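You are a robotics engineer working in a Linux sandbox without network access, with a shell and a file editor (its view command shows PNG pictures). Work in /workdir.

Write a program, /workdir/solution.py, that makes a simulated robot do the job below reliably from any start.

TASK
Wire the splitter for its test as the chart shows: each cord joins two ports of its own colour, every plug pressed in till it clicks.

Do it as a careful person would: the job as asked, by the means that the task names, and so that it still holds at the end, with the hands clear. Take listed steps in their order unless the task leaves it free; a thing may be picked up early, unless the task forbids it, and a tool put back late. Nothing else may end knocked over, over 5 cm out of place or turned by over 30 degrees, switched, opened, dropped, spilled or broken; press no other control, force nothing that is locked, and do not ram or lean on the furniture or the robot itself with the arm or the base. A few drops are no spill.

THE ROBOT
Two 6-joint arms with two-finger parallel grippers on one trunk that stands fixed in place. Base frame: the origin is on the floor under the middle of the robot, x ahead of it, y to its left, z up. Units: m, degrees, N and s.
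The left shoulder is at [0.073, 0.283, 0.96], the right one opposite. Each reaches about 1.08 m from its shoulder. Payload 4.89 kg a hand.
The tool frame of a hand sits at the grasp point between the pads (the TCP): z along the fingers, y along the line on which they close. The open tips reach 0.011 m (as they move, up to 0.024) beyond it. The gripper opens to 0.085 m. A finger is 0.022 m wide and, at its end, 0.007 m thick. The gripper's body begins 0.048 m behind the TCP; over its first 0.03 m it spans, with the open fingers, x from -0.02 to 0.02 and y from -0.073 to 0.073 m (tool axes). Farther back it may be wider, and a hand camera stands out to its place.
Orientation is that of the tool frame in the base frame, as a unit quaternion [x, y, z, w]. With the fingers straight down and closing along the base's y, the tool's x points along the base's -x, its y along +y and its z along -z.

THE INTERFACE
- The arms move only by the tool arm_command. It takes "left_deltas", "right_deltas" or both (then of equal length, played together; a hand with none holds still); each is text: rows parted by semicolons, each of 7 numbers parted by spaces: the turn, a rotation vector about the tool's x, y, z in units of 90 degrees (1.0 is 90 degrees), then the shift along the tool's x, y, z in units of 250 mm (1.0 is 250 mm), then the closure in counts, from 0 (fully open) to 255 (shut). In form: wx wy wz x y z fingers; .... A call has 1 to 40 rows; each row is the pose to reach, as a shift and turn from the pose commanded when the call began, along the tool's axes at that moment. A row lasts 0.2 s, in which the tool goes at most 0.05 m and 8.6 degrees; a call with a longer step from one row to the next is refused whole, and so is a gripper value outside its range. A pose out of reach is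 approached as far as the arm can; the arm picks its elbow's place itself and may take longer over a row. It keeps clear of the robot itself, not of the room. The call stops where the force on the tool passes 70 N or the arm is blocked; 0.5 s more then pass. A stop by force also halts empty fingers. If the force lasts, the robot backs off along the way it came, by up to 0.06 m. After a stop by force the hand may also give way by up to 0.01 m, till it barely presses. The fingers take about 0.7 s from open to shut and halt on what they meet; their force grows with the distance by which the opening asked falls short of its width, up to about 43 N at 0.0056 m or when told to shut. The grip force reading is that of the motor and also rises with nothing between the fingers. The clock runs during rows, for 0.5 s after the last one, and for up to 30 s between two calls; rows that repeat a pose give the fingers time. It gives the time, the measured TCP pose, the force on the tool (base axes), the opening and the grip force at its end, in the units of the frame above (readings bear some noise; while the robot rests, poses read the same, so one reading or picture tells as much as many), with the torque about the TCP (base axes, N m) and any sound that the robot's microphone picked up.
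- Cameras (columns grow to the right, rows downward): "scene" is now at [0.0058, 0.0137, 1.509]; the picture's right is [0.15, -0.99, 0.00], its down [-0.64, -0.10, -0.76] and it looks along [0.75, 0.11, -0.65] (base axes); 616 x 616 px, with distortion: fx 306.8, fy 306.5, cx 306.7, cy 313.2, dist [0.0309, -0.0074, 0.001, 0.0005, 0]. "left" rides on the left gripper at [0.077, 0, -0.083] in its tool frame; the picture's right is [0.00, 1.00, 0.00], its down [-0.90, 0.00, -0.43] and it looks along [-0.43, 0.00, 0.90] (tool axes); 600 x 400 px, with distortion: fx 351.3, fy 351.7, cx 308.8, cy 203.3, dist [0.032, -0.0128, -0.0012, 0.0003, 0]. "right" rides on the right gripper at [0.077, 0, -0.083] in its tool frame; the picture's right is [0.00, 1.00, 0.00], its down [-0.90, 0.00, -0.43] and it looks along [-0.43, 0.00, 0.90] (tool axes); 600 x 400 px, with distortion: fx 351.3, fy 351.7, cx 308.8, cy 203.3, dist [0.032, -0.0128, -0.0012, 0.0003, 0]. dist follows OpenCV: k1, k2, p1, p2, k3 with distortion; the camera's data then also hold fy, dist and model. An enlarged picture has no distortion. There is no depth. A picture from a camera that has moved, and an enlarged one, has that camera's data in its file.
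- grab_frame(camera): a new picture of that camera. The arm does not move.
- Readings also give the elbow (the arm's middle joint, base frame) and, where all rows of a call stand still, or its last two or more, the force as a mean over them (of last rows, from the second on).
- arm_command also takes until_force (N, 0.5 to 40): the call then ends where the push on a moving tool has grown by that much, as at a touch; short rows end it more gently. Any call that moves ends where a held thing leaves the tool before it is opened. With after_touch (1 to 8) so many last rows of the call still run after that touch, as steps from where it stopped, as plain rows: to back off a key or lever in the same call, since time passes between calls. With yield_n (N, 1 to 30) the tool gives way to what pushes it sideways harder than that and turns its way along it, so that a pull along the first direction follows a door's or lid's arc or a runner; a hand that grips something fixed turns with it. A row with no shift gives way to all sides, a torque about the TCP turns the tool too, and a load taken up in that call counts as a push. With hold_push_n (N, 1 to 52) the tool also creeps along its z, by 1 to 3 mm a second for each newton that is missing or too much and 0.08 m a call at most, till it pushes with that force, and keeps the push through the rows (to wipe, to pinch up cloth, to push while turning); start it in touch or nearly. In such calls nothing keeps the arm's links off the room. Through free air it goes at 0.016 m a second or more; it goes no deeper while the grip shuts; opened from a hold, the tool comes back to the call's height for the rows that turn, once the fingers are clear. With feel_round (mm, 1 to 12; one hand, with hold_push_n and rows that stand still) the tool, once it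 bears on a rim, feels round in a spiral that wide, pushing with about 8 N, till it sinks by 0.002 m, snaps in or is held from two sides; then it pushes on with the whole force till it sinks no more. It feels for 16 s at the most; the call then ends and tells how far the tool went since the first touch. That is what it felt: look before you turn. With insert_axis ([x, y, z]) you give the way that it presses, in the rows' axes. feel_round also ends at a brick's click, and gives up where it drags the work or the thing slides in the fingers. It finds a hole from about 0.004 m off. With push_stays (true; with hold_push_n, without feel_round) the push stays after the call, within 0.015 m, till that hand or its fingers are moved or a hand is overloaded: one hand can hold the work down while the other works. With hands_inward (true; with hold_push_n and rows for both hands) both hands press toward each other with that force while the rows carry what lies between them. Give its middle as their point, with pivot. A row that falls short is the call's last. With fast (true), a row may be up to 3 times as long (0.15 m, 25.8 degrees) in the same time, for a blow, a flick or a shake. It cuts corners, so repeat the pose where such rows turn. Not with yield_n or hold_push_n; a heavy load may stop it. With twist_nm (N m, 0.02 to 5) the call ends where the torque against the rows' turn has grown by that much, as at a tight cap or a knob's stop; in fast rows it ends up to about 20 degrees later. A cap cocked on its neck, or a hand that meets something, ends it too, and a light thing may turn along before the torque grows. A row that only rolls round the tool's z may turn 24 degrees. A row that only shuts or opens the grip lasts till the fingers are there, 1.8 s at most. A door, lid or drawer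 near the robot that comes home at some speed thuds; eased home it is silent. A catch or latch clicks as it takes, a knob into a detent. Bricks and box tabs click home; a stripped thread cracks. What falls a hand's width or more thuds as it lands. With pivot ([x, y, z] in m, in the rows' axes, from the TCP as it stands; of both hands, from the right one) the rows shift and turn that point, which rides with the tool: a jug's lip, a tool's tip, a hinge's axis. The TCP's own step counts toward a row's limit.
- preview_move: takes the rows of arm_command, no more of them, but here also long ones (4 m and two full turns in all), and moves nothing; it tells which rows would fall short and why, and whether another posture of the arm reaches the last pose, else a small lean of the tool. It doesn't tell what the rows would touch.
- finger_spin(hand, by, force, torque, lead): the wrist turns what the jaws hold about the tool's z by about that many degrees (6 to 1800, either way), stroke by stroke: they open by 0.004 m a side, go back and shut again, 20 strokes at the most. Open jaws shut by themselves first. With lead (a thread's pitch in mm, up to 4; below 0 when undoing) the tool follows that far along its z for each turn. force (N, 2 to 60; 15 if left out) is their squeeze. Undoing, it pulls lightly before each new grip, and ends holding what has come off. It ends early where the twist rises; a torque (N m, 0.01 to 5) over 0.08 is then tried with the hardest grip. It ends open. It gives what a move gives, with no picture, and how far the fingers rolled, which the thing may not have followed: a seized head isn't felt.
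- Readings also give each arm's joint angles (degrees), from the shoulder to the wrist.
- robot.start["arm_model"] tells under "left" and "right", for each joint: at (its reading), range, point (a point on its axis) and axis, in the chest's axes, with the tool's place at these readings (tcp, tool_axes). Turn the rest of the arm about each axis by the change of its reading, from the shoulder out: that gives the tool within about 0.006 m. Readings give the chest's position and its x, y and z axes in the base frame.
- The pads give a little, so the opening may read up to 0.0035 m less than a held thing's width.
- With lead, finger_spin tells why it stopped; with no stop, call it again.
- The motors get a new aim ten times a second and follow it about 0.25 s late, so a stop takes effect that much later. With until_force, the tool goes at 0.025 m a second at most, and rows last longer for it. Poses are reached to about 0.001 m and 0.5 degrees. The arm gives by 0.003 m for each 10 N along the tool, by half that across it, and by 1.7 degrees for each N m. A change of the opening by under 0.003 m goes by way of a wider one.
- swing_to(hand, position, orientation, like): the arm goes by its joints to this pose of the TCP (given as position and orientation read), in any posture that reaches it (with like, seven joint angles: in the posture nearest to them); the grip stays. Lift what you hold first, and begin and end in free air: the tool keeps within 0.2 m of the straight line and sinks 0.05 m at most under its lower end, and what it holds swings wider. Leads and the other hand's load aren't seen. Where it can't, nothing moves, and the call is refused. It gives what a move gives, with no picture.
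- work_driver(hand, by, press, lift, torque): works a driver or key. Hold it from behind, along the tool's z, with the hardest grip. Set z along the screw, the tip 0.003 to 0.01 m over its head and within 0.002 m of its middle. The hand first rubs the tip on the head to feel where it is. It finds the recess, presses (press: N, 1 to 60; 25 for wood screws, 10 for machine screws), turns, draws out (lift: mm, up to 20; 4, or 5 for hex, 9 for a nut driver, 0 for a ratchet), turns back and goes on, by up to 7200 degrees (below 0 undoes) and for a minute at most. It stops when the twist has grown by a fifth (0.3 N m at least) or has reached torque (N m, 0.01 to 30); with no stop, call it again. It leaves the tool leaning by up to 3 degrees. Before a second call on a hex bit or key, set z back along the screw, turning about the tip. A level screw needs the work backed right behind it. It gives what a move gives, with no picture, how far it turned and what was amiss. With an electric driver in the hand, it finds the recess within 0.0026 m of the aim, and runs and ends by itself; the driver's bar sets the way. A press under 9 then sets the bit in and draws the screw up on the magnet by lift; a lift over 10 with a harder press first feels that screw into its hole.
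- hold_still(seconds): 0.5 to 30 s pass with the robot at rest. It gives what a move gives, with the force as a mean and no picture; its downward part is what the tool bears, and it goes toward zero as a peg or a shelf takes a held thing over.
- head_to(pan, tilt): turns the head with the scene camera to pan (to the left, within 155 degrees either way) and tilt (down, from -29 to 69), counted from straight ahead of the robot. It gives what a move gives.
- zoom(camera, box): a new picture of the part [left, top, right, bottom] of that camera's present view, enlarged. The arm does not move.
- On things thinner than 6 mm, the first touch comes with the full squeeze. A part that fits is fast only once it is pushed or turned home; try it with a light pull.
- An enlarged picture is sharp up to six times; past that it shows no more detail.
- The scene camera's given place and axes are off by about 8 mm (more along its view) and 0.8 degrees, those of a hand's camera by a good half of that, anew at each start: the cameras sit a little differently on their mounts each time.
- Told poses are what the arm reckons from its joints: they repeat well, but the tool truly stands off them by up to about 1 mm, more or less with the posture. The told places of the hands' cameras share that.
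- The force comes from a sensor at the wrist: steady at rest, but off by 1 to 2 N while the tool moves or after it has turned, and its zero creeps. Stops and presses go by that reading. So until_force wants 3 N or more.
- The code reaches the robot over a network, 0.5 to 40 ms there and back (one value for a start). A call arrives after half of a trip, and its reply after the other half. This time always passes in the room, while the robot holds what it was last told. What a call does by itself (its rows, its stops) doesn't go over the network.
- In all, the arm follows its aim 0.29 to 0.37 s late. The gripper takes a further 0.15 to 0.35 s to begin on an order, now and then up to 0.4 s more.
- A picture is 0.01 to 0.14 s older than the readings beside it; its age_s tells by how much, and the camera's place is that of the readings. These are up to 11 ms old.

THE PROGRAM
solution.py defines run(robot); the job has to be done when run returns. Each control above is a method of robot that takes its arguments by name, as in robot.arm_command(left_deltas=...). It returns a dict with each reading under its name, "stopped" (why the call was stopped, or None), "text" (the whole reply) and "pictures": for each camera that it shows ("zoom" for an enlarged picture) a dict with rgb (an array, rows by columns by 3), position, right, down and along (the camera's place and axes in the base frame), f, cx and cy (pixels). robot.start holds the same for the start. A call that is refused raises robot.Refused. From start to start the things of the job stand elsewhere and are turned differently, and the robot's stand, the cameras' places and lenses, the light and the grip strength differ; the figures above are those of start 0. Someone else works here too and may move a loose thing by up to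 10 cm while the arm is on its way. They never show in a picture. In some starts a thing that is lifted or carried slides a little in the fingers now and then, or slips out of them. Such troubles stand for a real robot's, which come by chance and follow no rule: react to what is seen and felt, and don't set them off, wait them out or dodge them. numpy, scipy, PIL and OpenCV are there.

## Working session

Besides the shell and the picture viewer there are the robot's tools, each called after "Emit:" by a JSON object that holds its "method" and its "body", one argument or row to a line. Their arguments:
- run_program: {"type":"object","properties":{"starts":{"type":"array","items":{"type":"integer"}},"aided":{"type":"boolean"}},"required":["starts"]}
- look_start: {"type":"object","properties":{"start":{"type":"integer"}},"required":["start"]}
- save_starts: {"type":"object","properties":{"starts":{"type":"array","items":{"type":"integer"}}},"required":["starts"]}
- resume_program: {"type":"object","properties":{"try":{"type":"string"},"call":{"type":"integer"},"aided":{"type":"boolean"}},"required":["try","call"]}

Start 0 reads:
t: 0.0
left_position: [0.5938, 0.3342, 1.0507]
left_orientation: [0.0, 1.0, 0.0, 0.0]
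left_force: [0.0, 0.0, 0.0]
left_torque: [0.0, 0.0, 0.0]
left_opening: 0.0853
left_grasp_force: 0.1
left_joint angles: [-5.2, 5.7, 0.0, 97.6, 103.3, 90.0, -5.2]
left_elbow: [0.1028, 0.4169, 1.3829]
right_position: [0.5462, -0.126, 1.0384]
right_orientation: [0.0, 1.0, 0.0, 0.0]
right_force: [0.0, 0.0, 0.0]
right_torque: [0.0, 0.0, 0.0]
right_opening: 0.0853
right_grasp_force: 0.1
right_joint angles: [17.5, 9.8, 0.0, 94.7, 104.5, 90.0, 17.5]
right_elbow: [0.127, -0.3921, 1.379]
chest position: [-0.0001, 0.0001, 0.96]
chest axes: [[1.0, 0.0, 0.0], [0.0, 1.0, 0.0], [0.0, 0.0, 1.0]]
head pan, tilt: [8.5, 40.3]
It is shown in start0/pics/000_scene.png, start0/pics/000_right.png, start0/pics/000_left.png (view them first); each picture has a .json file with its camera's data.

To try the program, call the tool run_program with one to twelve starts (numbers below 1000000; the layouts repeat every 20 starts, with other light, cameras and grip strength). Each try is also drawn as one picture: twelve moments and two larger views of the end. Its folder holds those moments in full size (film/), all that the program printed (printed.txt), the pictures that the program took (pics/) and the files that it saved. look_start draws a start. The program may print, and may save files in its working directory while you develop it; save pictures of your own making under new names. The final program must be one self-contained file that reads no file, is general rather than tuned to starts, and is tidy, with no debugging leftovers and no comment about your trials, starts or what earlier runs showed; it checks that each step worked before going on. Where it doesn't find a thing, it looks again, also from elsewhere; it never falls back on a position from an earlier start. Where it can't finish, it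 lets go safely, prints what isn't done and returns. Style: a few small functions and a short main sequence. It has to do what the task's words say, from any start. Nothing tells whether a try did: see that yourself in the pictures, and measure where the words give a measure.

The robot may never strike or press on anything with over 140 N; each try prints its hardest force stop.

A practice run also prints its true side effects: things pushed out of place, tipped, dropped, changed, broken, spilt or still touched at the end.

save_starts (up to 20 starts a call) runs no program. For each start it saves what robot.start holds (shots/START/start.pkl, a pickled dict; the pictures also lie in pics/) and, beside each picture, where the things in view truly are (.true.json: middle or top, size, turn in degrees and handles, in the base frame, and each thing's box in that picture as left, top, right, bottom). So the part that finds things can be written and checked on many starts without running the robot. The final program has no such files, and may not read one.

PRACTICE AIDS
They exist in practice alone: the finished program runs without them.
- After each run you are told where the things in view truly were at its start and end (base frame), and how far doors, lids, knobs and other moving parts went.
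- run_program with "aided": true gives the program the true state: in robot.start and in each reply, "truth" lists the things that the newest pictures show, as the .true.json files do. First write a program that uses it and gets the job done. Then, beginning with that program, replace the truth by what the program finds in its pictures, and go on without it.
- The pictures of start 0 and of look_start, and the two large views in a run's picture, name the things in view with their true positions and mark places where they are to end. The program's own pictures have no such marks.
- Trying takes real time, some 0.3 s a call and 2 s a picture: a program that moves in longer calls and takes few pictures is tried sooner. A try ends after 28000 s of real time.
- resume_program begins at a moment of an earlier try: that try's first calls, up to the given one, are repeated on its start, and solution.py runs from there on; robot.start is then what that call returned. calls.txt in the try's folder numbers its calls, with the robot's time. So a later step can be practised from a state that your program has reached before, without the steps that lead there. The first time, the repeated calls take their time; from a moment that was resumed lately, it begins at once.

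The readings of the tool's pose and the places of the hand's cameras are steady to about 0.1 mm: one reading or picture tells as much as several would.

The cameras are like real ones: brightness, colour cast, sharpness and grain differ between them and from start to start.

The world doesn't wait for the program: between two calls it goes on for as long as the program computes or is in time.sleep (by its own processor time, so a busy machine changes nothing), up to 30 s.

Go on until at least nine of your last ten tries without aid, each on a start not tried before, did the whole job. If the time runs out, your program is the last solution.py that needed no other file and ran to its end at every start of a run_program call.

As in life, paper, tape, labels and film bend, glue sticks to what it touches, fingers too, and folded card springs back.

```bash
cd /workdir; ls -laR . | head -50; cat start0/pics/*.json; nproc; free -g; python3 -c "import cv2, scipy, numpy; print(cv2.__version__, scipy.__version__, numpy.__version__)"; pip list 2>/dev/null
```

```text
.:
total 16
drwxr-xr-x  4 agent agent 4096 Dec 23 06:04 .
drwxr-xr-x 22 root  root  4096 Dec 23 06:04 ..
drwxr-xr-x  2 agent agent 4096 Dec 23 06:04 pics
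drwxr-xr-x  3 agent agent 4096 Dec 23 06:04 start0

./pics:
total 8
drwxr-xr-x 2 agent agent 4096 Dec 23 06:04 .
drwxr-xr-x 4 agent agent 4096 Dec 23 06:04 ..

./start0:
total 12
drwxr-xr-x 3 agent agent 4096 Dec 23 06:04 .
drwxr-xr-x 4 agent agent 4096 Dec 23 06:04 ..
drwxr-xr-x 2 agent agent 4096 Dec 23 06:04 pics

./start0/pics:
total 1160
drwxr-xr-x 2 agent agent   4096 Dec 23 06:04 .
drwxr-xr-x 3 agent agent   4096 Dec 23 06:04 ..
-rw-r--r-- 1 agent agent    274 Jan  1  1970 000_left.json
-rw-r--r-- 1 agent agent 380484 Jan  1  1970 000_left.png
-rw-r--r-- 1 agent agent    276 Jan  1  1970 000_right.json
-rw-r--r-- 1 agent agent 328806 Jan  1  1970 000_right.png
-rw-r--r-- 1 agent agent    274 Jan  1  1970 000_scene.json
-rw-r--r-- 1 agent agent 451105 Jan  1  1970 000_scene.png
{"position": [0.5171, 0.3343, 1.1343], "right": [0.0001, 1.0, -0.0006], "down": [0.9027, 0.0002, 0.4302], "along": [0.4302, -0.0006, -0.9027], "f": 351.3, "cx": 308.8, "cy": 203.3, "fy": 351.7, "dist": [0.032, -0.0128, -0.0012, 0.0003, 0], "model": "radial", "age_s": 0.071}{"position": [0.4692, -0.1259, 1.1215], "right": [-0.0006, 1.0, -0.0006], "down": [0.9025, 0.0007, 0.4306], "along": [0.4306, -0.0004, -0.9025], "f": 351.3, "cx": 308.8, "cy": 203.3, "fy": 351.7, "dist": [0.032, -0.0128, -0.0012, 0.0003, 0], "model": "radial", "age_s": 0.091}{"position": [0.0058, 0.0137, 1.509], "right": [0.1472, -0.9891, 0.0], "down": [-0.6404, -0.0953, -0.7621], "along": [0.7538, 0.1122, -0.6474], "f": 306.8, "cx": 306.7, "cy": 313.2, "fy": 306.5, "dist": [0.0309, -0.0074, 0.001, 0.0005, 0], "model": "radial", "age_s": 0.067}2
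               total        used        free      shared  buff/cache   available
Mem:               3           0           3           0           0           3
Swap:              0           0           0
4.12.0 1.16.1 2.3.5
```

View /workdir/start0/pics/000_scene.png

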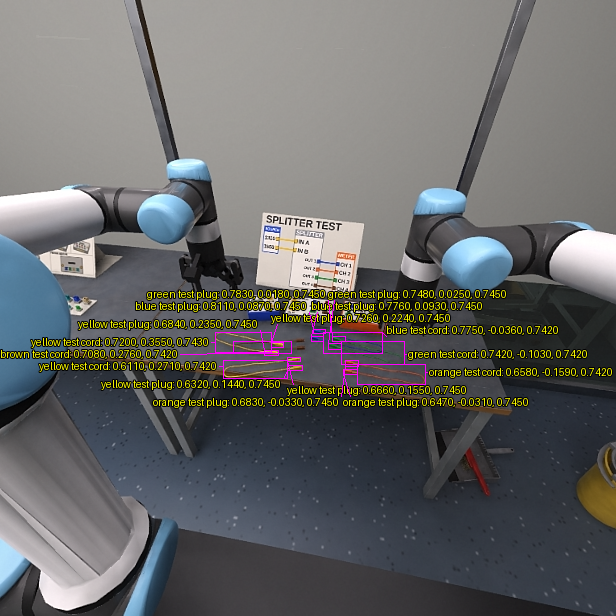

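View /workdir/start0/pics/000_right.png

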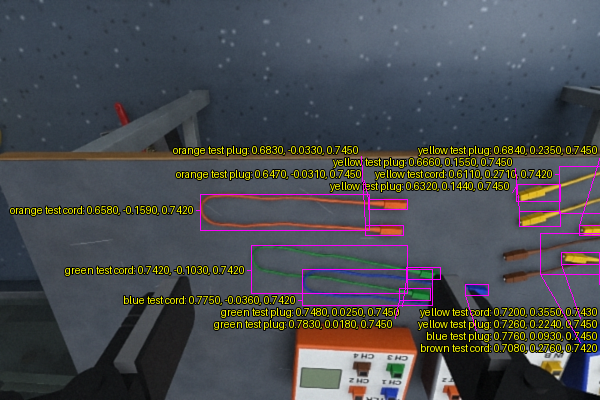

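View /workdir/start0/pics/000_left.png

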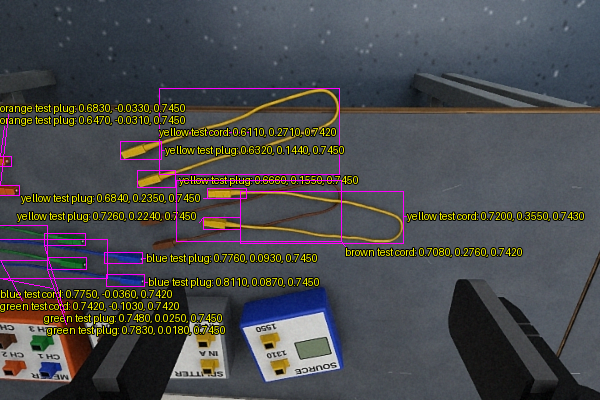

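Emit:
{"method": "save_starts", "body": {
  "starts": [0,1,2,3,4,5,6,7,8,9,10,11,12,13,14,15,16,17,18,19]
}}

```text
shots/0: start.pkl, pics/000_scene.true.json, pics/000_right.true.json, pics/000_left.true.json
shots/1: start.pkl, pics/000_scene.true.json, pics/000_right.true.json, pics/000_left.true.json
shots/2: start.pkl, pics/000_scene.true.json, pics/000_right.true.json, pics/000_left.true.json
shots/3: start.pkl, pics/000_scene.true.json, pics/000_right.true.json, pics/000_left.true.json
shots/4: start.pkl, pics/000_scene.true.json, pics/000_right.true.json, pics/000_left.true.json
shots/5: start.pkl, pics/000_scene.true.json, pics/000_right.true.json, pics/000_left.true.json
shots/6: start.pkl, pics/000_scene.true.json, pics/000_right.true.json, pics/000_left.true.json
shots/7: start.pkl, pics/000_scene.true.json, pics/000_right.true.json, pics/000_left.true.json
shots/8: start.pkl, pics/000_scene.true.json, pics/000_right.true.json, pics/000_left.true.json
shots/9: start.pkl, pics/000_scene.true.json, pics/000_right.true.json, pics/000_left.true.json
shots/10: start.pkl, pics/000_scene.true.json, pics/000_right.true.json, pics/000_left.true.json
shots/11: start.pkl, pics/000_scene.true.json, pics/000_right.true.json, pics/000_left.true.json
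shots/12: start.pkl, pics/000_scene.true.json, pics/000_right.true.json, pics/000_left.true.json
shots/13: start.pkl, pics/000_scene.true.json, pics/000_right.true.json, pics/000_left.true.json
shots/14: start.pkl, pics/000_scene.true.json, pics/000_right.true.json, pics/000_left.true.json
shots/15: start.pkl, pics/000_scene.true.json, pics/000_right.true.json, pics/000_left.true.json
shots/16: start.pkl, pics/000_scene.true.json, pics/000_right.true.json, pics/000_left.true.json
shots/17: start.pkl, pics/000_scene.true.json, pics/000_right.true.json, pics/000_left.true.json
shots/18: start.pkl, pics/000_scene.true.json, pics/000_right.true.json, pics/000_left.true.json
shots/19: start.pkl, pics/000_scene.true.json, pics/000_right.true.json, pics/000_left.true.json
```

```bash
cd /workdir; ls -R shots | head -40; ls pics | head; cat shots/0/*.true.json shots/0/pics/*.true.json 2>/dev/null | head -300
```

```text
shots:
0
1
10
11
12
13
14
15
16
17
18
19
2
3
4
5
6
7
8
9

shots/0:
pics
start.pkl

shots/0/pics:
000_left.json
000_left.png
000_left.true.json
000_right.json
000_right.png
000_right.true.json
000_scene.json
000_scene.png
000_scene.true.json

shots/1:
pics
start.pkl
{"time_s": 0.0, "things": [{"name": "yellow test cord", "centre": [0.611, 0.271, 0.742], "corners": [[0.57, 0.353, 0.74], [0.625, 0.165, 0.745], [0.66, 0.176, 0.745], [0.596, 0.36, 0.742]], "top_z": 0.745, "box": [159, 88, 339, 174]}, {"name": "yellow test plug", "centre": [0.632, 0.144, 0.745], "size": [0.01, 0.008, 0.045], "yaw": 164.0, "tilt": 90, "foot_top_z": [0.74, 0.75], "box": [120, 141, 161, 159]}, {"name": "yellow test plug", "centre": [0.666, 0.155, 0.745], "size": [0.01, 0.008, 0.045], "yaw": 172.0, "tilt": 90, "foot_top_z": [0.74, 0.75], "box": [137, 170, 175, 187]}, {"name": "yellow test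 cord", "centre": [0.72, 0.355, 0.743], "corners": [[0.684, 0.256, 0.746], [0.729, 0.245, 0.746], [0.75, 0.44, 0.741], [0.721, 0.444, 0.742]], "top_z": 0.746, "box": [240, 191, 403, 243]}, {"name": "yellow test plug", "centre": [0.684, 0.235, 0.745], "size": [0.01, 0.008, 0.045], "yaw": -89.0, "tilt": 89, "foot_top_z": [0.74, 0.751], "box": [207, 188, 246, 198]}, {"name": "yellow test plug", "centre": [0.726, 0.224, 0.745], "size": [0.01, 0.008, 0.045], "yaw": -97.0, "tilt": 89, "foot_top_z": [0.74, 0.751], "box": [203, 217, 240, 229]}, {"name": "blue test cord", "centre": [0.775, -0.036, 0.742], "corners": [[0.749, -0.126, 0.744], [0.774, -0.131, 0.744], [0.808, 0.066, 0.745], [0.772, 0.071, 0.745]], "top_z": 0.745, "box": [-3, 239, 107, 278]}, {"name": "blue test plug", "centre": [0.776, 0.093, 0.745], "size": [0.01, 0.008, 0.045], "yaw": 127.0, "tilt": 90, "foot_top_z": [0.74, 0.75], "box": [104, 252, 142, 263]}, {"name": "blue test plug", "centre": [0.811, 0.087, 0.745], "size": [0.01, 0.008, 0.045], "yaw": 143.0, "tilt": 90, "foot_top_z": [0.74, 0.75], "box": [106, 274, 144, 286]}, {"name": "orange test cord", "centre": [0.658, -0.159, 0.742], "corners": [[0.642, -0.252, 0.741], [0.667, -0.254, 0.741], [0.682, -0.054, 0.745], [0.646, -0.053, 0.745]], "top_z": 0.745}, {"name": "orange test plug", "centre": [0.647, -0.031, 0.745], "size": [0.01, 0.008, 0.045], "yaw": 88.0, "tilt": 90, "foot_top_z": [0.74, 0.75], "box": [-3, 156, 11, 166]}, {"name": "orange test plug", "centre": [0.683, -0.033, 0.745], "size": [0.01, 0.008, 0.045], "yaw": 80.0, "tilt": 90, "foot_top_z": [0.74, 0.75], "box": [-3, 185, 19, 195]}, {"name": "green test cord", "centre": [0.742, -0.103, 0.742], "corners": [[0.712, -0.193, 0.741], [0.736, -0.198, 0.741], [0.779, -0.003, 0.745], [0.744, 0.004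, 0.745]], "top_z": 0.745, "box": [-3, 225, 47, 260]}, {"name": "green test plug", "centre": [0.748, 0.025, 0.745], "size": [0.01, 0.008, 0.045], "yaw": 78.0, "tilt": 90, "foot_top_z": [0.74, 0.75], "box": [44, 233, 85, 245]}, {"name": "green test plug", "centre": [0.783, 0.018, 0.745], "size": [0.01, 0.008, 0.045], "yaw": 79.0, "tilt": 90, "foot_top_z": [0.74, 0.75], "box": [47, 257, 86, 269]}, {"name": "brown test cord", "centre": [0.708, 0.276, 0.742], "corners": [[0.674, 0.361, 0.741], [0.715, 0.169, 0.745], [0.75, 0.178, 0.745], [0.7, 0.366, 0.741]], "top_z": 0.745, "box": [176, 180, 341, 241]}]}{"time_s": 0.0, "things": [{"name": "yellow test cord", "centre": [0.611, 0.271, 0.742], "corners": [[0.57, 0.353, 0.74], [0.625, 0.165, 0.745], [0.66, 0.176, 0.745], [0.596, 0.36, 0.742]], "top_z": 0.745, "box": [559, 166, 621, 213]}, {"name": "yellow test plug", "centre": [0.632, 0.144, 0.745], "size": [0.01, 0.008, 0.045], "yaw": 164.0, "tilt": 90, "foot_top_z": [0.74, 0.75], "box": [516, 184, 560, 201]}, {"name": "yellow test plug", "centre": [0.666, 0.155, 0.745], "size": [0.01, 0.008, 0.045], "yaw": 172.0, "tilt": 90, "foot_top_z": [0.74, 0.75], "box": [519, 211, 560, 226]}, {"name": "yellow test cord", "centre": [0.72, 0.355, 0.743], "corners": [[0.684, 0.256, 0.746], [0.729, 0.245, 0.746], [0.75, 0.44, 0.741], [0.721, 0.444, 0.742]], "top_z": 0.746, "box": [599, 259, 621, 263]}, {"name": "yellow test plug", "centre": [0.684, 0.235, 0.745], "size": [0.01, 0.008, 0.045], "yaw": -89.0, "tilt": 89, "foot_top_z": [0.74, 0.751], "box": [579, 225, 621, 235]}, {"name": "yellow test plug", "centre": [0.726, 0.224, 0.745], "size": [0.01, 0.008, 0.045], "yaw": -97.0, "tilt": 89, "foot_top_z": [0.74, 0.751], "box": [561, 252, 599, 264]}, {"name": "blue test cord", "centre": [0.775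, -0.036, 0.742], "corners": [[0.749, -0.126, 0.744], [0.774, -0.131, 0.744], [0.808, 0.066, 0.745], [0.772, 0.071, 0.745]], "top_z": 0.745, "box": [302, 269, 432, 305]}, {"name": "blue test plug", "centre": [0.776, 0.093, 0.745], "size": [0.01, 0.008, 0.045], "yaw": 127.0, "tilt": 90, "foot_top_z": [0.74, 0.75], "box": [465, 284, 488, 295]}, {"name": "blue test plug", "centre": [0.811, 0.087, 0.745], "size": [0.01, 0.008, 0.045], "yaw": 143.0, "tilt": 90, "foot_top_z": [0.74, 0.75]}, {"name": "orange test cord", "centre": [0.658, -0.159, 0.742], "corners": [[0.642, -0.252, 0.741], [0.667, -0.254, 0.741], [0.682, -0.054, 0.745], [0.646, -0.053, 0.745]], "top_z": 0.745, "box": [200, 194, 369, 230]}, {"name": "orange test plug", "centre": [0.647, -0.031, 0.745], "size": [0.01, 0.008, 0.045], "yaw": 88.0, "tilt": 90, "foot_top_z": [0.74, 0.75], "box": [368, 199, 407, 209]}, {"name": "orange test plug", "centre": [0.683, -0.033, 0.745], "size": [0.01, 0.008, 0.045], "yaw": 80.0, "tilt": 90, "foot_top_z": [0.74, 0.75], "box": [365, 225, 403, 235]}, {"name": "green test cord", "centre": [0.742, -0.103, 0.742], "corners": [[0.712, -0.193, 0.741], [0.736, -0.198, 0.741], [0.779, -0.003, 0.745], [0.744, 0.004, 0.745]], "top_z": 0.745, "box": [251, 245, 407, 293]}, {"name": "green test plug", "centre": [0.748, 0.025, 0.745], "size": [0.01, 0.008, 0.045], "yaw": 78.0, "tilt": 90, "foot_top_z": [0.74, 0.75], "box": [406, 267, 440, 279]}, {"name": "green test plug", "centre": [0.783, 0.018, 0.745], "size": [0.01, 0.008, 0.045], "yaw": 79.0, "tilt": 90, "foot_top_z": [0.74, 0.75], "box": [399, 288, 430, 300]}, {"name": "brown test cord", "centre": [0.708, 0.276, 0.742], "corners": [[0.674, 0.361, 0.741], [0.715, 0.169, 0.745], [0.75, 0.178, 0.745], [0.7, 0.366, 0.741]], "top_z": 0.745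, "box": [540, 233, 621, 274]}]}{"time_s": 0.0, "things": [{"name": "yellow test cord", "centre": [0.611, 0.271, 0.742], "corners": [[0.57, 0.353, 0.74], [0.625, 0.165, 0.745], [0.66, 0.176, 0.745], [0.596, 0.36, 0.742]], "top_z": 0.745, "box": [223, 360, 287, 378]}, {"name": "yellow test plug", "centre": [0.632, 0.144, 0.745], "size": [0.01, 0.008, 0.045], "yaw": 164.0, "tilt": 90, "foot_top_z": [0.74, 0.75], "box": [287, 365, 302, 370]}, {"name": "yellow test plug", "centre": [0.666, 0.155, 0.745], "size": [0.01, 0.008, 0.045], "yaw": 172.0, "tilt": 90, "foot_top_z": [0.74, 0.75], "box": [287, 357, 300, 361]}, {"name": "yellow test cord", "centre": [0.72, 0.355, 0.743], "corners": [[0.684, 0.256, 0.746], [0.729, 0.245, 0.746], [0.75, 0.44, 0.741], [0.721, 0.444, 0.742]], "top_z": 0.746, "box": [215, 332, 271, 352]}, {"name": "yellow test plug", "centre": [0.684, 0.235, 0.745], "size": [0.01, 0.008, 0.045], "yaw": -89.0, "tilt": 89, "foot_top_z": [0.74, 0.751], "box": [264, 350, 278, 355]}, {"name": "yellow test plug", "centre": [0.726, 0.224, 0.745], "size": [0.01, 0.008, 0.045], "yaw": -97.0, "tilt": 89, "foot_top_z": [0.74, 0.751], "box": [271, 342, 283, 347]}, {"name": "blue test cord", "centre": [0.775, -0.036, 0.742], "corners": [[0.749, -0.126, 0.744], [0.774, -0.131, 0.744], [0.808, 0.066, 0.745], [0.772, 0.071, 0.745]], "top_z": 0.745, "box": [323, 332, 382, 353]}, {"name": "blue test plug", "centre": [0.776, 0.093, 0.745], "size": [0.01, 0.008, 0.045], "yaw": 127.0, "tilt": 90, "foot_top_z": [0.74, 0.75], "box": [311, 336, 323, 341]}, {"name": "blue test plug", "centre": [0.811, 0.087, 0.745], "size": [0.01, 0.008, 0.045], "yaw": 143.0, "tilt": 90, "foot_top_z": [0.74, 0.75], "box": [313, 329, 325, 333]}, {"name": "orange test cord", "centre": [0.658, -0.159,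 0.742], "corners": [[0.642, -0.252, 0.741], [0.667, -0.254, 0.741], [0.682, -0.054, 0.745], [0.646, -0.053, 0.745]], "top_z": 0.745, "box": [357, 364, 425, 384]}, {"name": "orange test plug", "centre": [0.647, -0.031, 0.745], "size": [0.01, 0.008, 0.045], "yaw": 88.0, "tilt": 90, "foot_top_z": [0.74, 0.75], "box": [343, 369, 357, 374]}, {"name": "orange test plug", "centre": [0.683, -0.033, 0.745], "size": [0.01, 0.008, 0.045], "yaw": 80.0, "tilt": 90, "foot_top_z": [0.74, 0.75], "box": [345, 360, 358, 366]}, {"name": "green test cord", "centre": [0.742, -0.103, 0.742], "corners": [[0.712, -0.193, 0.741], [0.736, -0.198, 0.741], [0.779, -0.003, 0.745], [0.744, 0.004, 0.745]], "top_z": 0.745, "box": [341, 341, 404, 364]}, {"name": "green test plug", "centre": [0.748, 0.025, 0.745], "size": [0.01, 0.008, 0.045], "yaw": 78.0, "tilt": 90, "foot_top_z": [0.74, 0.75], "box": [328, 343, 341, 349]}, {"name": "green test plug", "centre": [0.783, 0.018, 0.745], "size": [0.01, 0.008, 0.045], "yaw": 79.0, "tilt": 90, "foot_top_z": [0.74, 0.75], "box": [332, 336, 345, 341]}, {"name": "brown test cord", "centre": [0.708, 0.276, 0.742], "corners": [[0.674, 0.361, 0.741], [0.715, 0.169, 0.745], [0.75, 0.178, 0.745], [0.7, 0.366, 0.741]], "top_z": 0.745, "box": [233, 341, 291, 353]}]}
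```

```bash
cd /workdir; python3 -c "
import pickle,pprint,numpy as np
d=pickle.load(open('shots/0/start.pkl','rb'))
for k,v in d.items():
    if k=='pictures':
        for c,p in v.items(): print(c,{a:(b if a!='rgb' else b.shape) for a,b in p.items()})
    else: print(k,':',v)
"
python3 -c "
import cv2,numpy as np
ims=[cv2.imread(f'shots/{i}/pics/000_scene.png') for i in range(20)]
print([i.shape for i in ims])
for b in range(0,20,4):
    t=[cv2.resize(im[150:480,120:500],None,fx=2,fy=2,interpolation=cv2.INTER_CUBIC) for im in ims[b:b+4]]
    cv2.imwrite(f'/tmp/m{b}.png',np.vstack([np.hstack(t[:2]),np.hstack(t[2:])]))
"
```

```text
stopped : None
text : t: 0.0
left_position: [0.5938, 0.3342, 1.0507]
left_orientation: [0.0, 1.0, 0.0, 0.0]
left_force: [0.0, 0.0, 0.0]
left_torque: [0.0, 0.0, 0.0]
left_opening: 0.0853
left_grasp_force: 0.1
left_joint angles: [-5.2, 5.7, 0.0, 97.6, 103.3, 90.0, -5.2]
left_elbow: [0.1028, 0.4169, 1.3829]
right_position: [0.5462, -0.126, 1.0384]
right_orientation: [0.0, 1.0, 0.0, 0.0]
right_force: [0.0, 0.0, 0.0]
right_torque: [0.0, 0.0, 0.0]
right_opening: 0.0853
right_grasp_force: 0.1
right_joint angles: [17.5, 9.8, 0.0, 94.7, 104.5, 90.0, 17.5]
right_elbow: [0.127, -0.3921, 1.379]
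chest position: [-0.0001, 0.0001, 0.96]
chest axes: [[1.0, 0.0, 0.0], [0.0, 1.0, 0.0], [0.0, 0.0, 1.0]]
head pan, tilt: [8.5, 40.3]
t : 0.0
left_position : [0.5938, 0.3342, 1.0507]
left_orientation : [0.0, 1.0, 0.0, 0.0]
left_force : [0.0, 0.0, 0.0]
left_torque : [0.0, 0.0, 0.0]
left_opening : 0.0853
left_grasp_force : 0.1
left_joint angles : [-5.2, 5.7, 0.0, 97.6, 103.3, 90.0, -5.2]
left_elbow : [0.1028, 0.4169, 1.3829]
right_position : [0.5462, -0.126, 1.0384]
right_orientation : [0.0, 1.0, 0.0, 0.0]
right_force : [0.0, 0.0, 0.0]
right_torque : [0.0, 0.0, 0.0]
right_opening : 0.0853
right_grasp_force : 0.1
right_joint angles : [17.5, 9.8, 0.0, 94.7, 104.5, 90.0, 17.5]
right_elbow : [0.127, -0.3921, 1.379]
chest position : [-0.0001, 0.0001, 0.96]
chest axes : [[1.0, 0.0, 0.0], [0.0, 1.0, 0.0], [0.0, 0.0, 1.0]]
head pan, tilt : [8.5, 40.3]
scene {'position': array([0.0058, 0.0137, 1.509 ]), 'right': array([ 0.1472, -0.9891,  0.    ]), 'down': array([-0.6404, -0.0953, -0.7621]), 'along': array([ 0.7538,  0.1122, -0.6474]), 'f': 306.8, 'cx': 306.7, 'cy': 313.2, 'fy': 306.5, 'dist': array([ 0.0309, -0.0074,  0.001 ,  0.0005,  0.    ]), 'model': 'radial', 'age_s': 0.067, 'rgb': (616, 616, 3)}
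right {'position': array([ 0.4692, -0.1259,  1.1215]), 'right': array([-6.e-04,  1.e+00, -6.e-04]), 'down': array([9.025e-01, 7.000e-04, 4.306e-01]), 'along': array([ 4.306e-01, -4.000e-04, -9.025e-01]), 'f': 351.3, 'cx': 308.8, 'cy': 203.3, 'fy': 351.7, 'dist': array([ 0.032 , -0.0128, -0.0012,  0.0003,  0.    ]), 'model': 'radial', 'age_s': 0.091, 'rgb': (400, 600, 3)}
left {'position': array([0.5171, 0.3343, 1.1343]), 'right': array([ 1.e-04,  1.e+00, -6.e-04]), 'down': array([9.027e-01, 2.000e-04, 4.302e-01]), 'along': array([ 4.302e-01, -6.000e-04, -9.027e-01]), 'f': 351.3, 'cx': 308.8, 'cy': 203.3, 'fy': 351.7, 'dist': array([ 0.032 , -0.0128, -0.0012,  0.0003,  0.    ]), 'model': 'radial', 'age_s': 0.071, 'rgb': (400, 600, 3)}
arm_model : {'left': {'at': [-5.21, 5.69, 0.0, 97.6, 103.29, 89.98, -5.21], 'range': [[-170.0, 170.0], [-95.0, 112.0], [0.0, 0.0], [2.0, 164.0], [-66.0, 273.0], [-170.0, 170.0], [-175.0, 175.0]], 'point': [[0.06, 0.42, 0.0], [0.0725, 0.2826, 0.0], [0.0725, 0.2826, 0.0], [0.1026, 0.4169, 0.4229], [0.4825, 0.4515, 0.3328], [0.4941, 0.3251, 0.3328], [0.5937, 0.3341, 0.2328]], 'axis': [[0.0, 0.0, -1.0], [-0.0909, 0.9959, 0.0], [0.0, 0.0, 0.0], [-0.0909, 0.9959, 0.0], [0.0909, -0.9959, 0.0], [0.9959, 0.0909, -0.0001], [0.0, 0.0003, 1.0]], 'slides': [False, False, False, False, False, False, False], 'tcp': [0.5937, 0.3341, 0.0907], 'tool_axes': [[-1.0, -0.0002, 0.0], [-0.0002, 1.0, -0.0003], [0.0, -0.0003, -1.0]]}, 'right': {'at': [17.51, 9.82, 0.0, 94.7, 104.53, 90.0, 17.49], 'range': [[-170.0, 170.0], [-95.0, 112.0], [0.0, 0.0], [2.0, 164.0], [-66.0, 273.0], [-170.0, 170.0], [-175.0, 175.0]], 'point': [[0.06, -0.42, 0.0], [0.0185, -0.2884, 0.0], [0.0185, -0.2884, 0.0], [0.127, -0.3915, 0.4188], [0.4889, -0.2773, 0.3205], [0.4507, -0.1562, 0.3205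], [0.5461, -0.1261, 0.2206]], 'axis': [[0.0, 0.0, 1.0], [-0.3009, 0.9537, 0.0], [0.0, 0.0, 0.0], [-0.3009, 0.9537, 0.0], [0.3009, -0.9537, 0.0], [-0.9537, -0.3009, -0.0003], [0.0003, 0.0001, -1.0]], 'slides': [False, False, False, False, False, False, False], 'tcp': [0.5461, -0.1261, 0.0785], 'tool_axes': [[-1.0, -0.0004, -0.0003], [-0.0004, 1.0, 0.0001], [0.0003, 0.0001, -1.0]]}}
[(616, 616, 3), (616, 616, 3), (616, 616, 3), (616, 616, 3), (616, 616, 3), (616, 616, 3), (616, 616, 3), (616, 616, 3), (616, 616, 3), (616, 616, 3), (616, 616, 3), (616, 616, 3), (616, 616, 3), (616, 616, 3), (616, 616, 3), (616, 616, 3), (616, 616, 3), (616, 616, 3), (616, 616, 3), (616, 616, 3)]
```

View /tmp/m0.png

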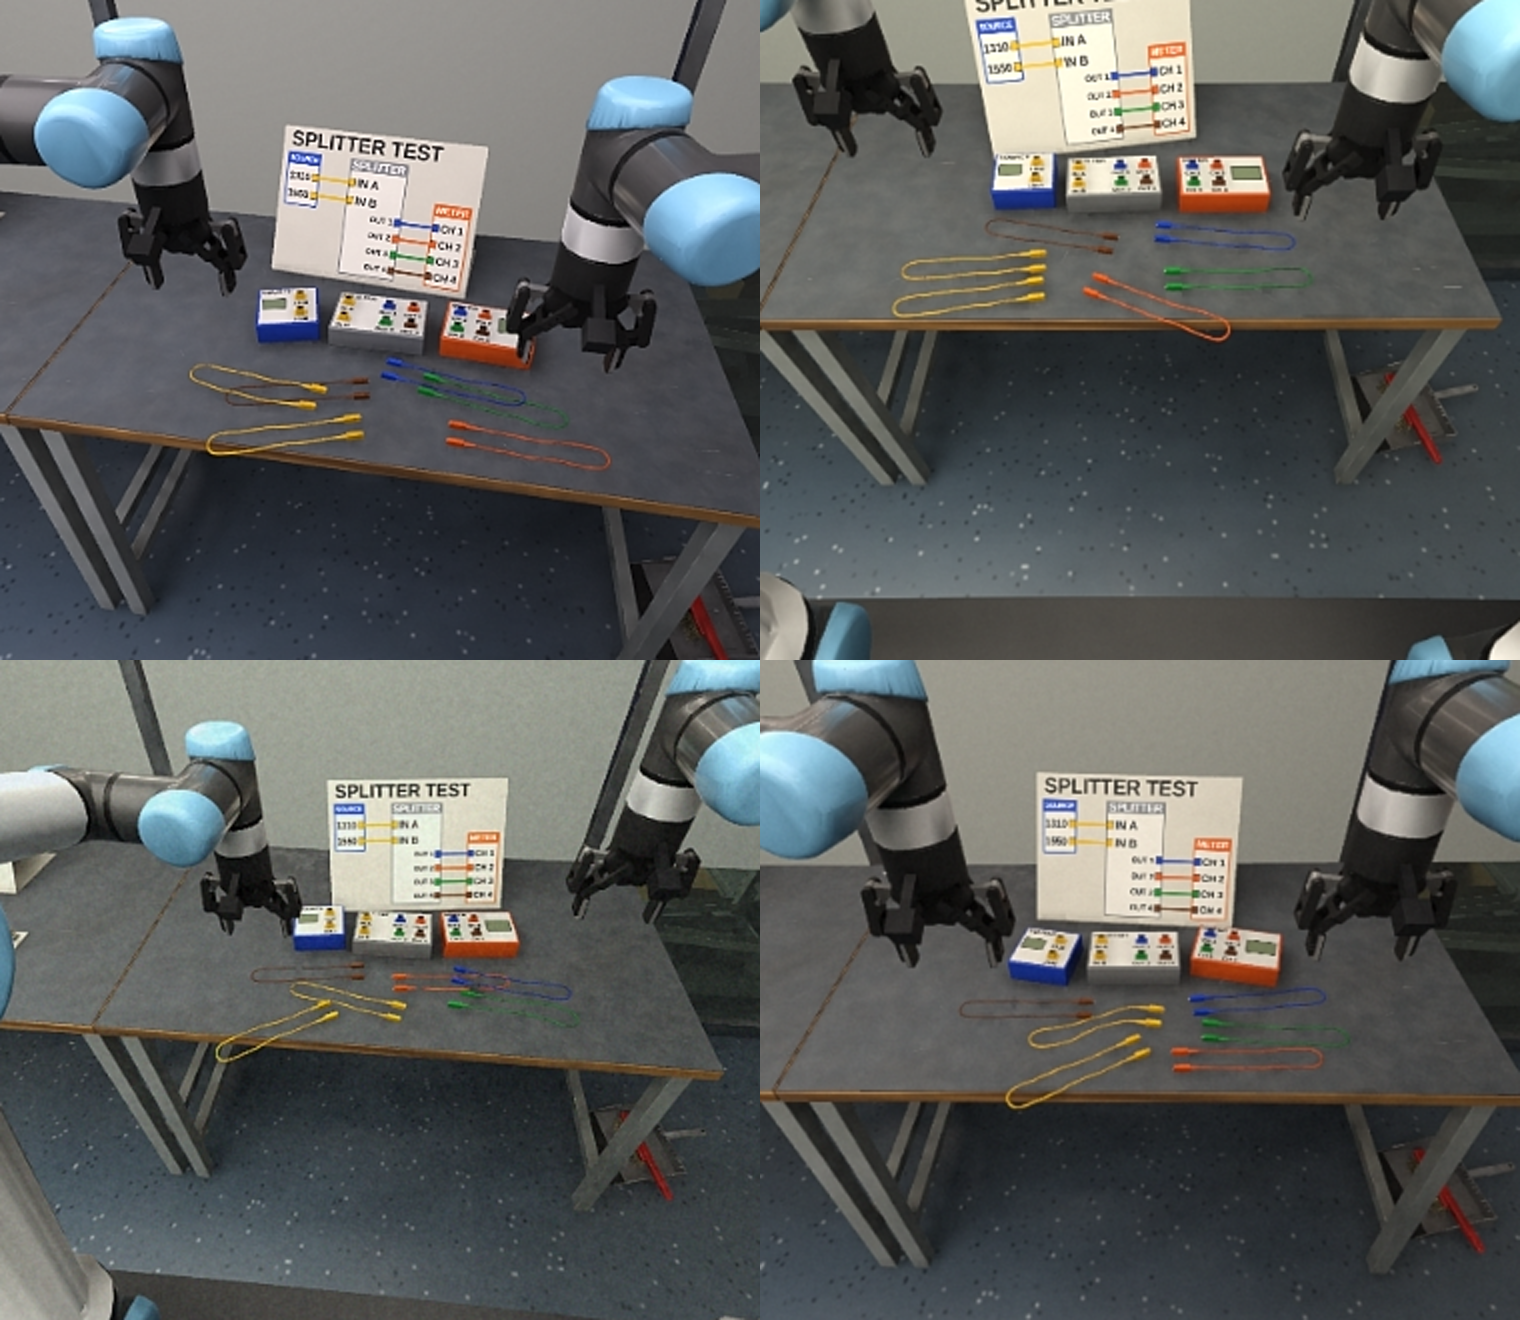

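View /tmp/m4.png

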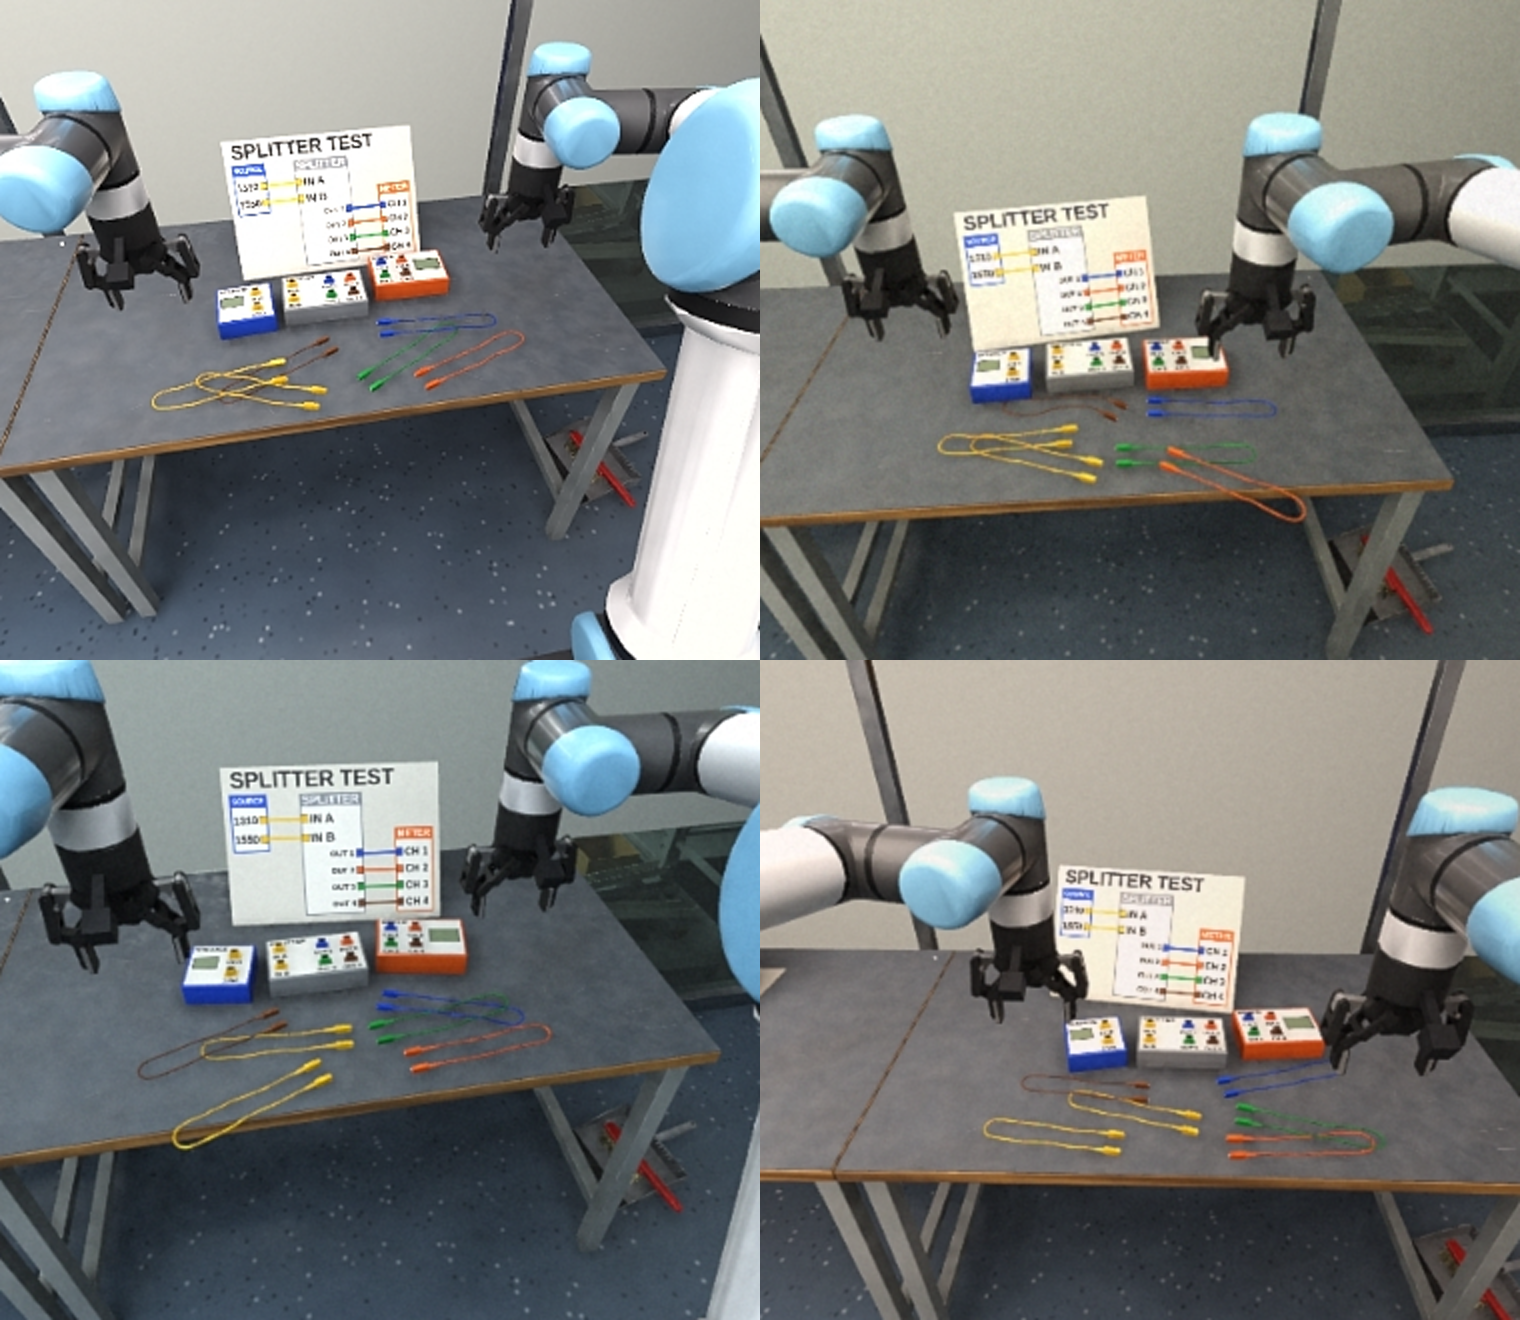

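```bash
cd /workdir; python3 -c "
import cv2,numpy as np
ims=[cv2.imread(f'shots/{i}/pics/000_scene.png') for i in range(8,20)]
t=[cv2.resize(im[170:440,160:460],None,fx=1.6,fy=1.6,interpolation=cv2.INTER_CUBIC) for im in ims]
cv2.imwrite(f'/tmp/m.png',np.vstack([np.hstack(t[i:i+4]) for i in (0,4,8)]))
"
python3 - <<'E'
import json,pickle
for i in range(20):
    d=pickle.load(open(f'shots/{i}/start.pkl','rb'))
    T=json.load(open(f'shots/{i}/pics/000_scene.true.json'))['things']
    names=set(t['name'] for t in T)
    pl=[t['centre'] for t in T if 'plug' in t['name']]
    import numpy as np
    pl=np.array(pl)
    print(i,d['left_position'],d['right_position'],d['chest position'],len(T),pl.min(0),pl.max(0), d['pictures']['left']['f'],d['pictures']['left']['rgb'].shape, [n for n in names if 'test' not in n])
E
```

```text
0 [0.5938, 0.3342, 1.0507] [0.5462, -0.126, 1.0384] [-0.0001, 0.0001, 0.96] 16 [ 0.632 -0.033  0.745] [0.811 0.235 0.745] 351.3 (400, 600, 3) []
1 [0.6145, 0.2973, 1.0529] [0.5097, -0.2327, 1.0441] [-0.0, 0.0, 0.9599] 16 [ 0.632 -0.075  0.745] [0.804 0.178 0.745] 351.3 (400, 600, 3) []
2 [0.6085, 0.2426, 0.9995] [0.5809, -0.2757, 1.0893] [-0.0, 0.0, 0.9601] 16 [ 0.648 -0.139  0.745] [0.811 0.171 0.745] 351.3 (400, 600, 3) []
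3 [0.5131, 0.224, 1.0858] [0.5159, -0.2198, 1.0918] [-0.0, 0.0002, 0.96] 16 [ 0.636 -0.111  0.745] [0.802 0.042 0.745] 351.3 (400, 600, 3) []
4 [0.6385, 0.1948, 1.0146] [0.6994, -0.3876, 0.9958] [0.0001, 0.0001, 0.9601] 16 [ 0.622 -0.244  0.745] [0.814 0.053 0.749] 351.3 (400, 600, 3) []
5 [0.6812, 0.2782, 1.0318] [0.5756, -0.1956, 1.0554] [0.0001, -0.0001, 0.9598] 16 [ 0.63  -0.128  0.745] [0.807 0.087 0.745] 351.3 (400, 600, 3) []
6 [0.5749, 0.1487, 1.0737] [0.6684, -0.3187, 1.0176] [-0.0, 0.0002, 0.96] 16 [ 0.635 -0.207  0.745] [ 0.811 -0.024  0.745] 351.3 (400, 600, 3) []
7 [0.6066, 0.154, 1.0521] [0.4957, -0.2614, 1.072] [0.0, -0.0001, 0.9601] 16 [ 0.629 -0.185  0.745] [0.807 0.067 0.745] 351.3 (400, 600, 3) []
8 [0.5703, 0.2887, 1.0481] [0.5103, -0.232, 1.0645] [0.0001, -0.0, 0.9601] 16 [ 0.627 -0.101  0.745] [0.816 0.192 0.745] 351.3 (400, 600, 3) []
9 [0.6642, 0.3897, 1.0278] [0.7122, -0.3309, 0.9984] [0.0001, 0.0001, 0.9599] 16 [ 0.632 -0.149  0.745] [0.817 0.065 0.745] 351.3 (400, 600, 3) []
10 [0.5931, 0.216, 1.0215] [0.6852, -0.4005, 0.9991] [-0.0001, 0.0001, 0.9601] 16 [ 0.616 -0.188  0.745] [0.808 0.008 0.745] 351.3 (400, 600, 3) []
11 [0.5159, 0.2183, 1.0357] [0.6491, -0.2819, 1.0444] [0.0002, 0.0, 0.9601] 16 [ 0.62  -0.125  0.745] [0.805 0.182 0.745] 351.3 (400, 600, 3) []
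12 [0.6155, 0.2158, 1.0179] [0.5737, -0.2728, 1.0668] [-0.0001, 0.0001, 0.9601] 16 [ 0.625 -0.182  0.745] [0.806 0.044 0.745] 351.3 (400, 600, 3) []
13 [0.6274, 0.248, 1.0689] [0.6714, -0.3532, 1.0058] [-0.0, -0.0, 0.96] 16 [ 0.637 -0.227  0.745] [ 0.807 -0.016  0.745] 351.3 (400, 600, 3) []
14 [0.5538, 0.2591, 1.0648] [0.5925, -0.3103, 1.1045] [-0.0001, -0.0, 0.9601] 16 [ 0.629 -0.205  0.745] [0.807 0.072 0.745] 351.3 (400, 600, 3) []
15 [0.6069, 0.4705, 1.055] [0.5535, -0.092, 1.0753] [-0.0001, 0.0001, 0.9599] 16 [0.625 0.018 0.745] [0.806 0.252 0.746] 351.3 (400, 600, 3) []
16 [0.6669, 0.3825, 1.0363] [0.5202, -0.2086, 1.083] [0.0, 0.0, 0.9599] 16 [ 0.631 -0.117  0.745] [0.78  0.065 0.745] 351.3 (400, 600, 3) []
17 [0.6225, 0.2834, 1.0377] [0.5355, -0.1635, 1.0725] [0.0002, 0.0, 0.96] 16 [ 0.619 -0.099  0.745] [0.804 0.079 0.745] 351.3 (400, 600, 3) []
18 [0.6389, 0.287, 1.0269] [0.6835, -0.3136, 1.0663] [-0.0, 0.0001, 0.9601] 16 [ 0.624 -0.083  0.745] [0.815 0.23  0.745] 351.3 (400, 600, 3) []
19 [0.614, 0.1778, 1.0212] [0.6601, -0.348, 1.0311] [0.0001, 0.0, 0.9599] 16 [ 0.634 -0.163  0.745] [ 0.821 -0.037  0.745] 351.3 (400, 600, 3) []
```

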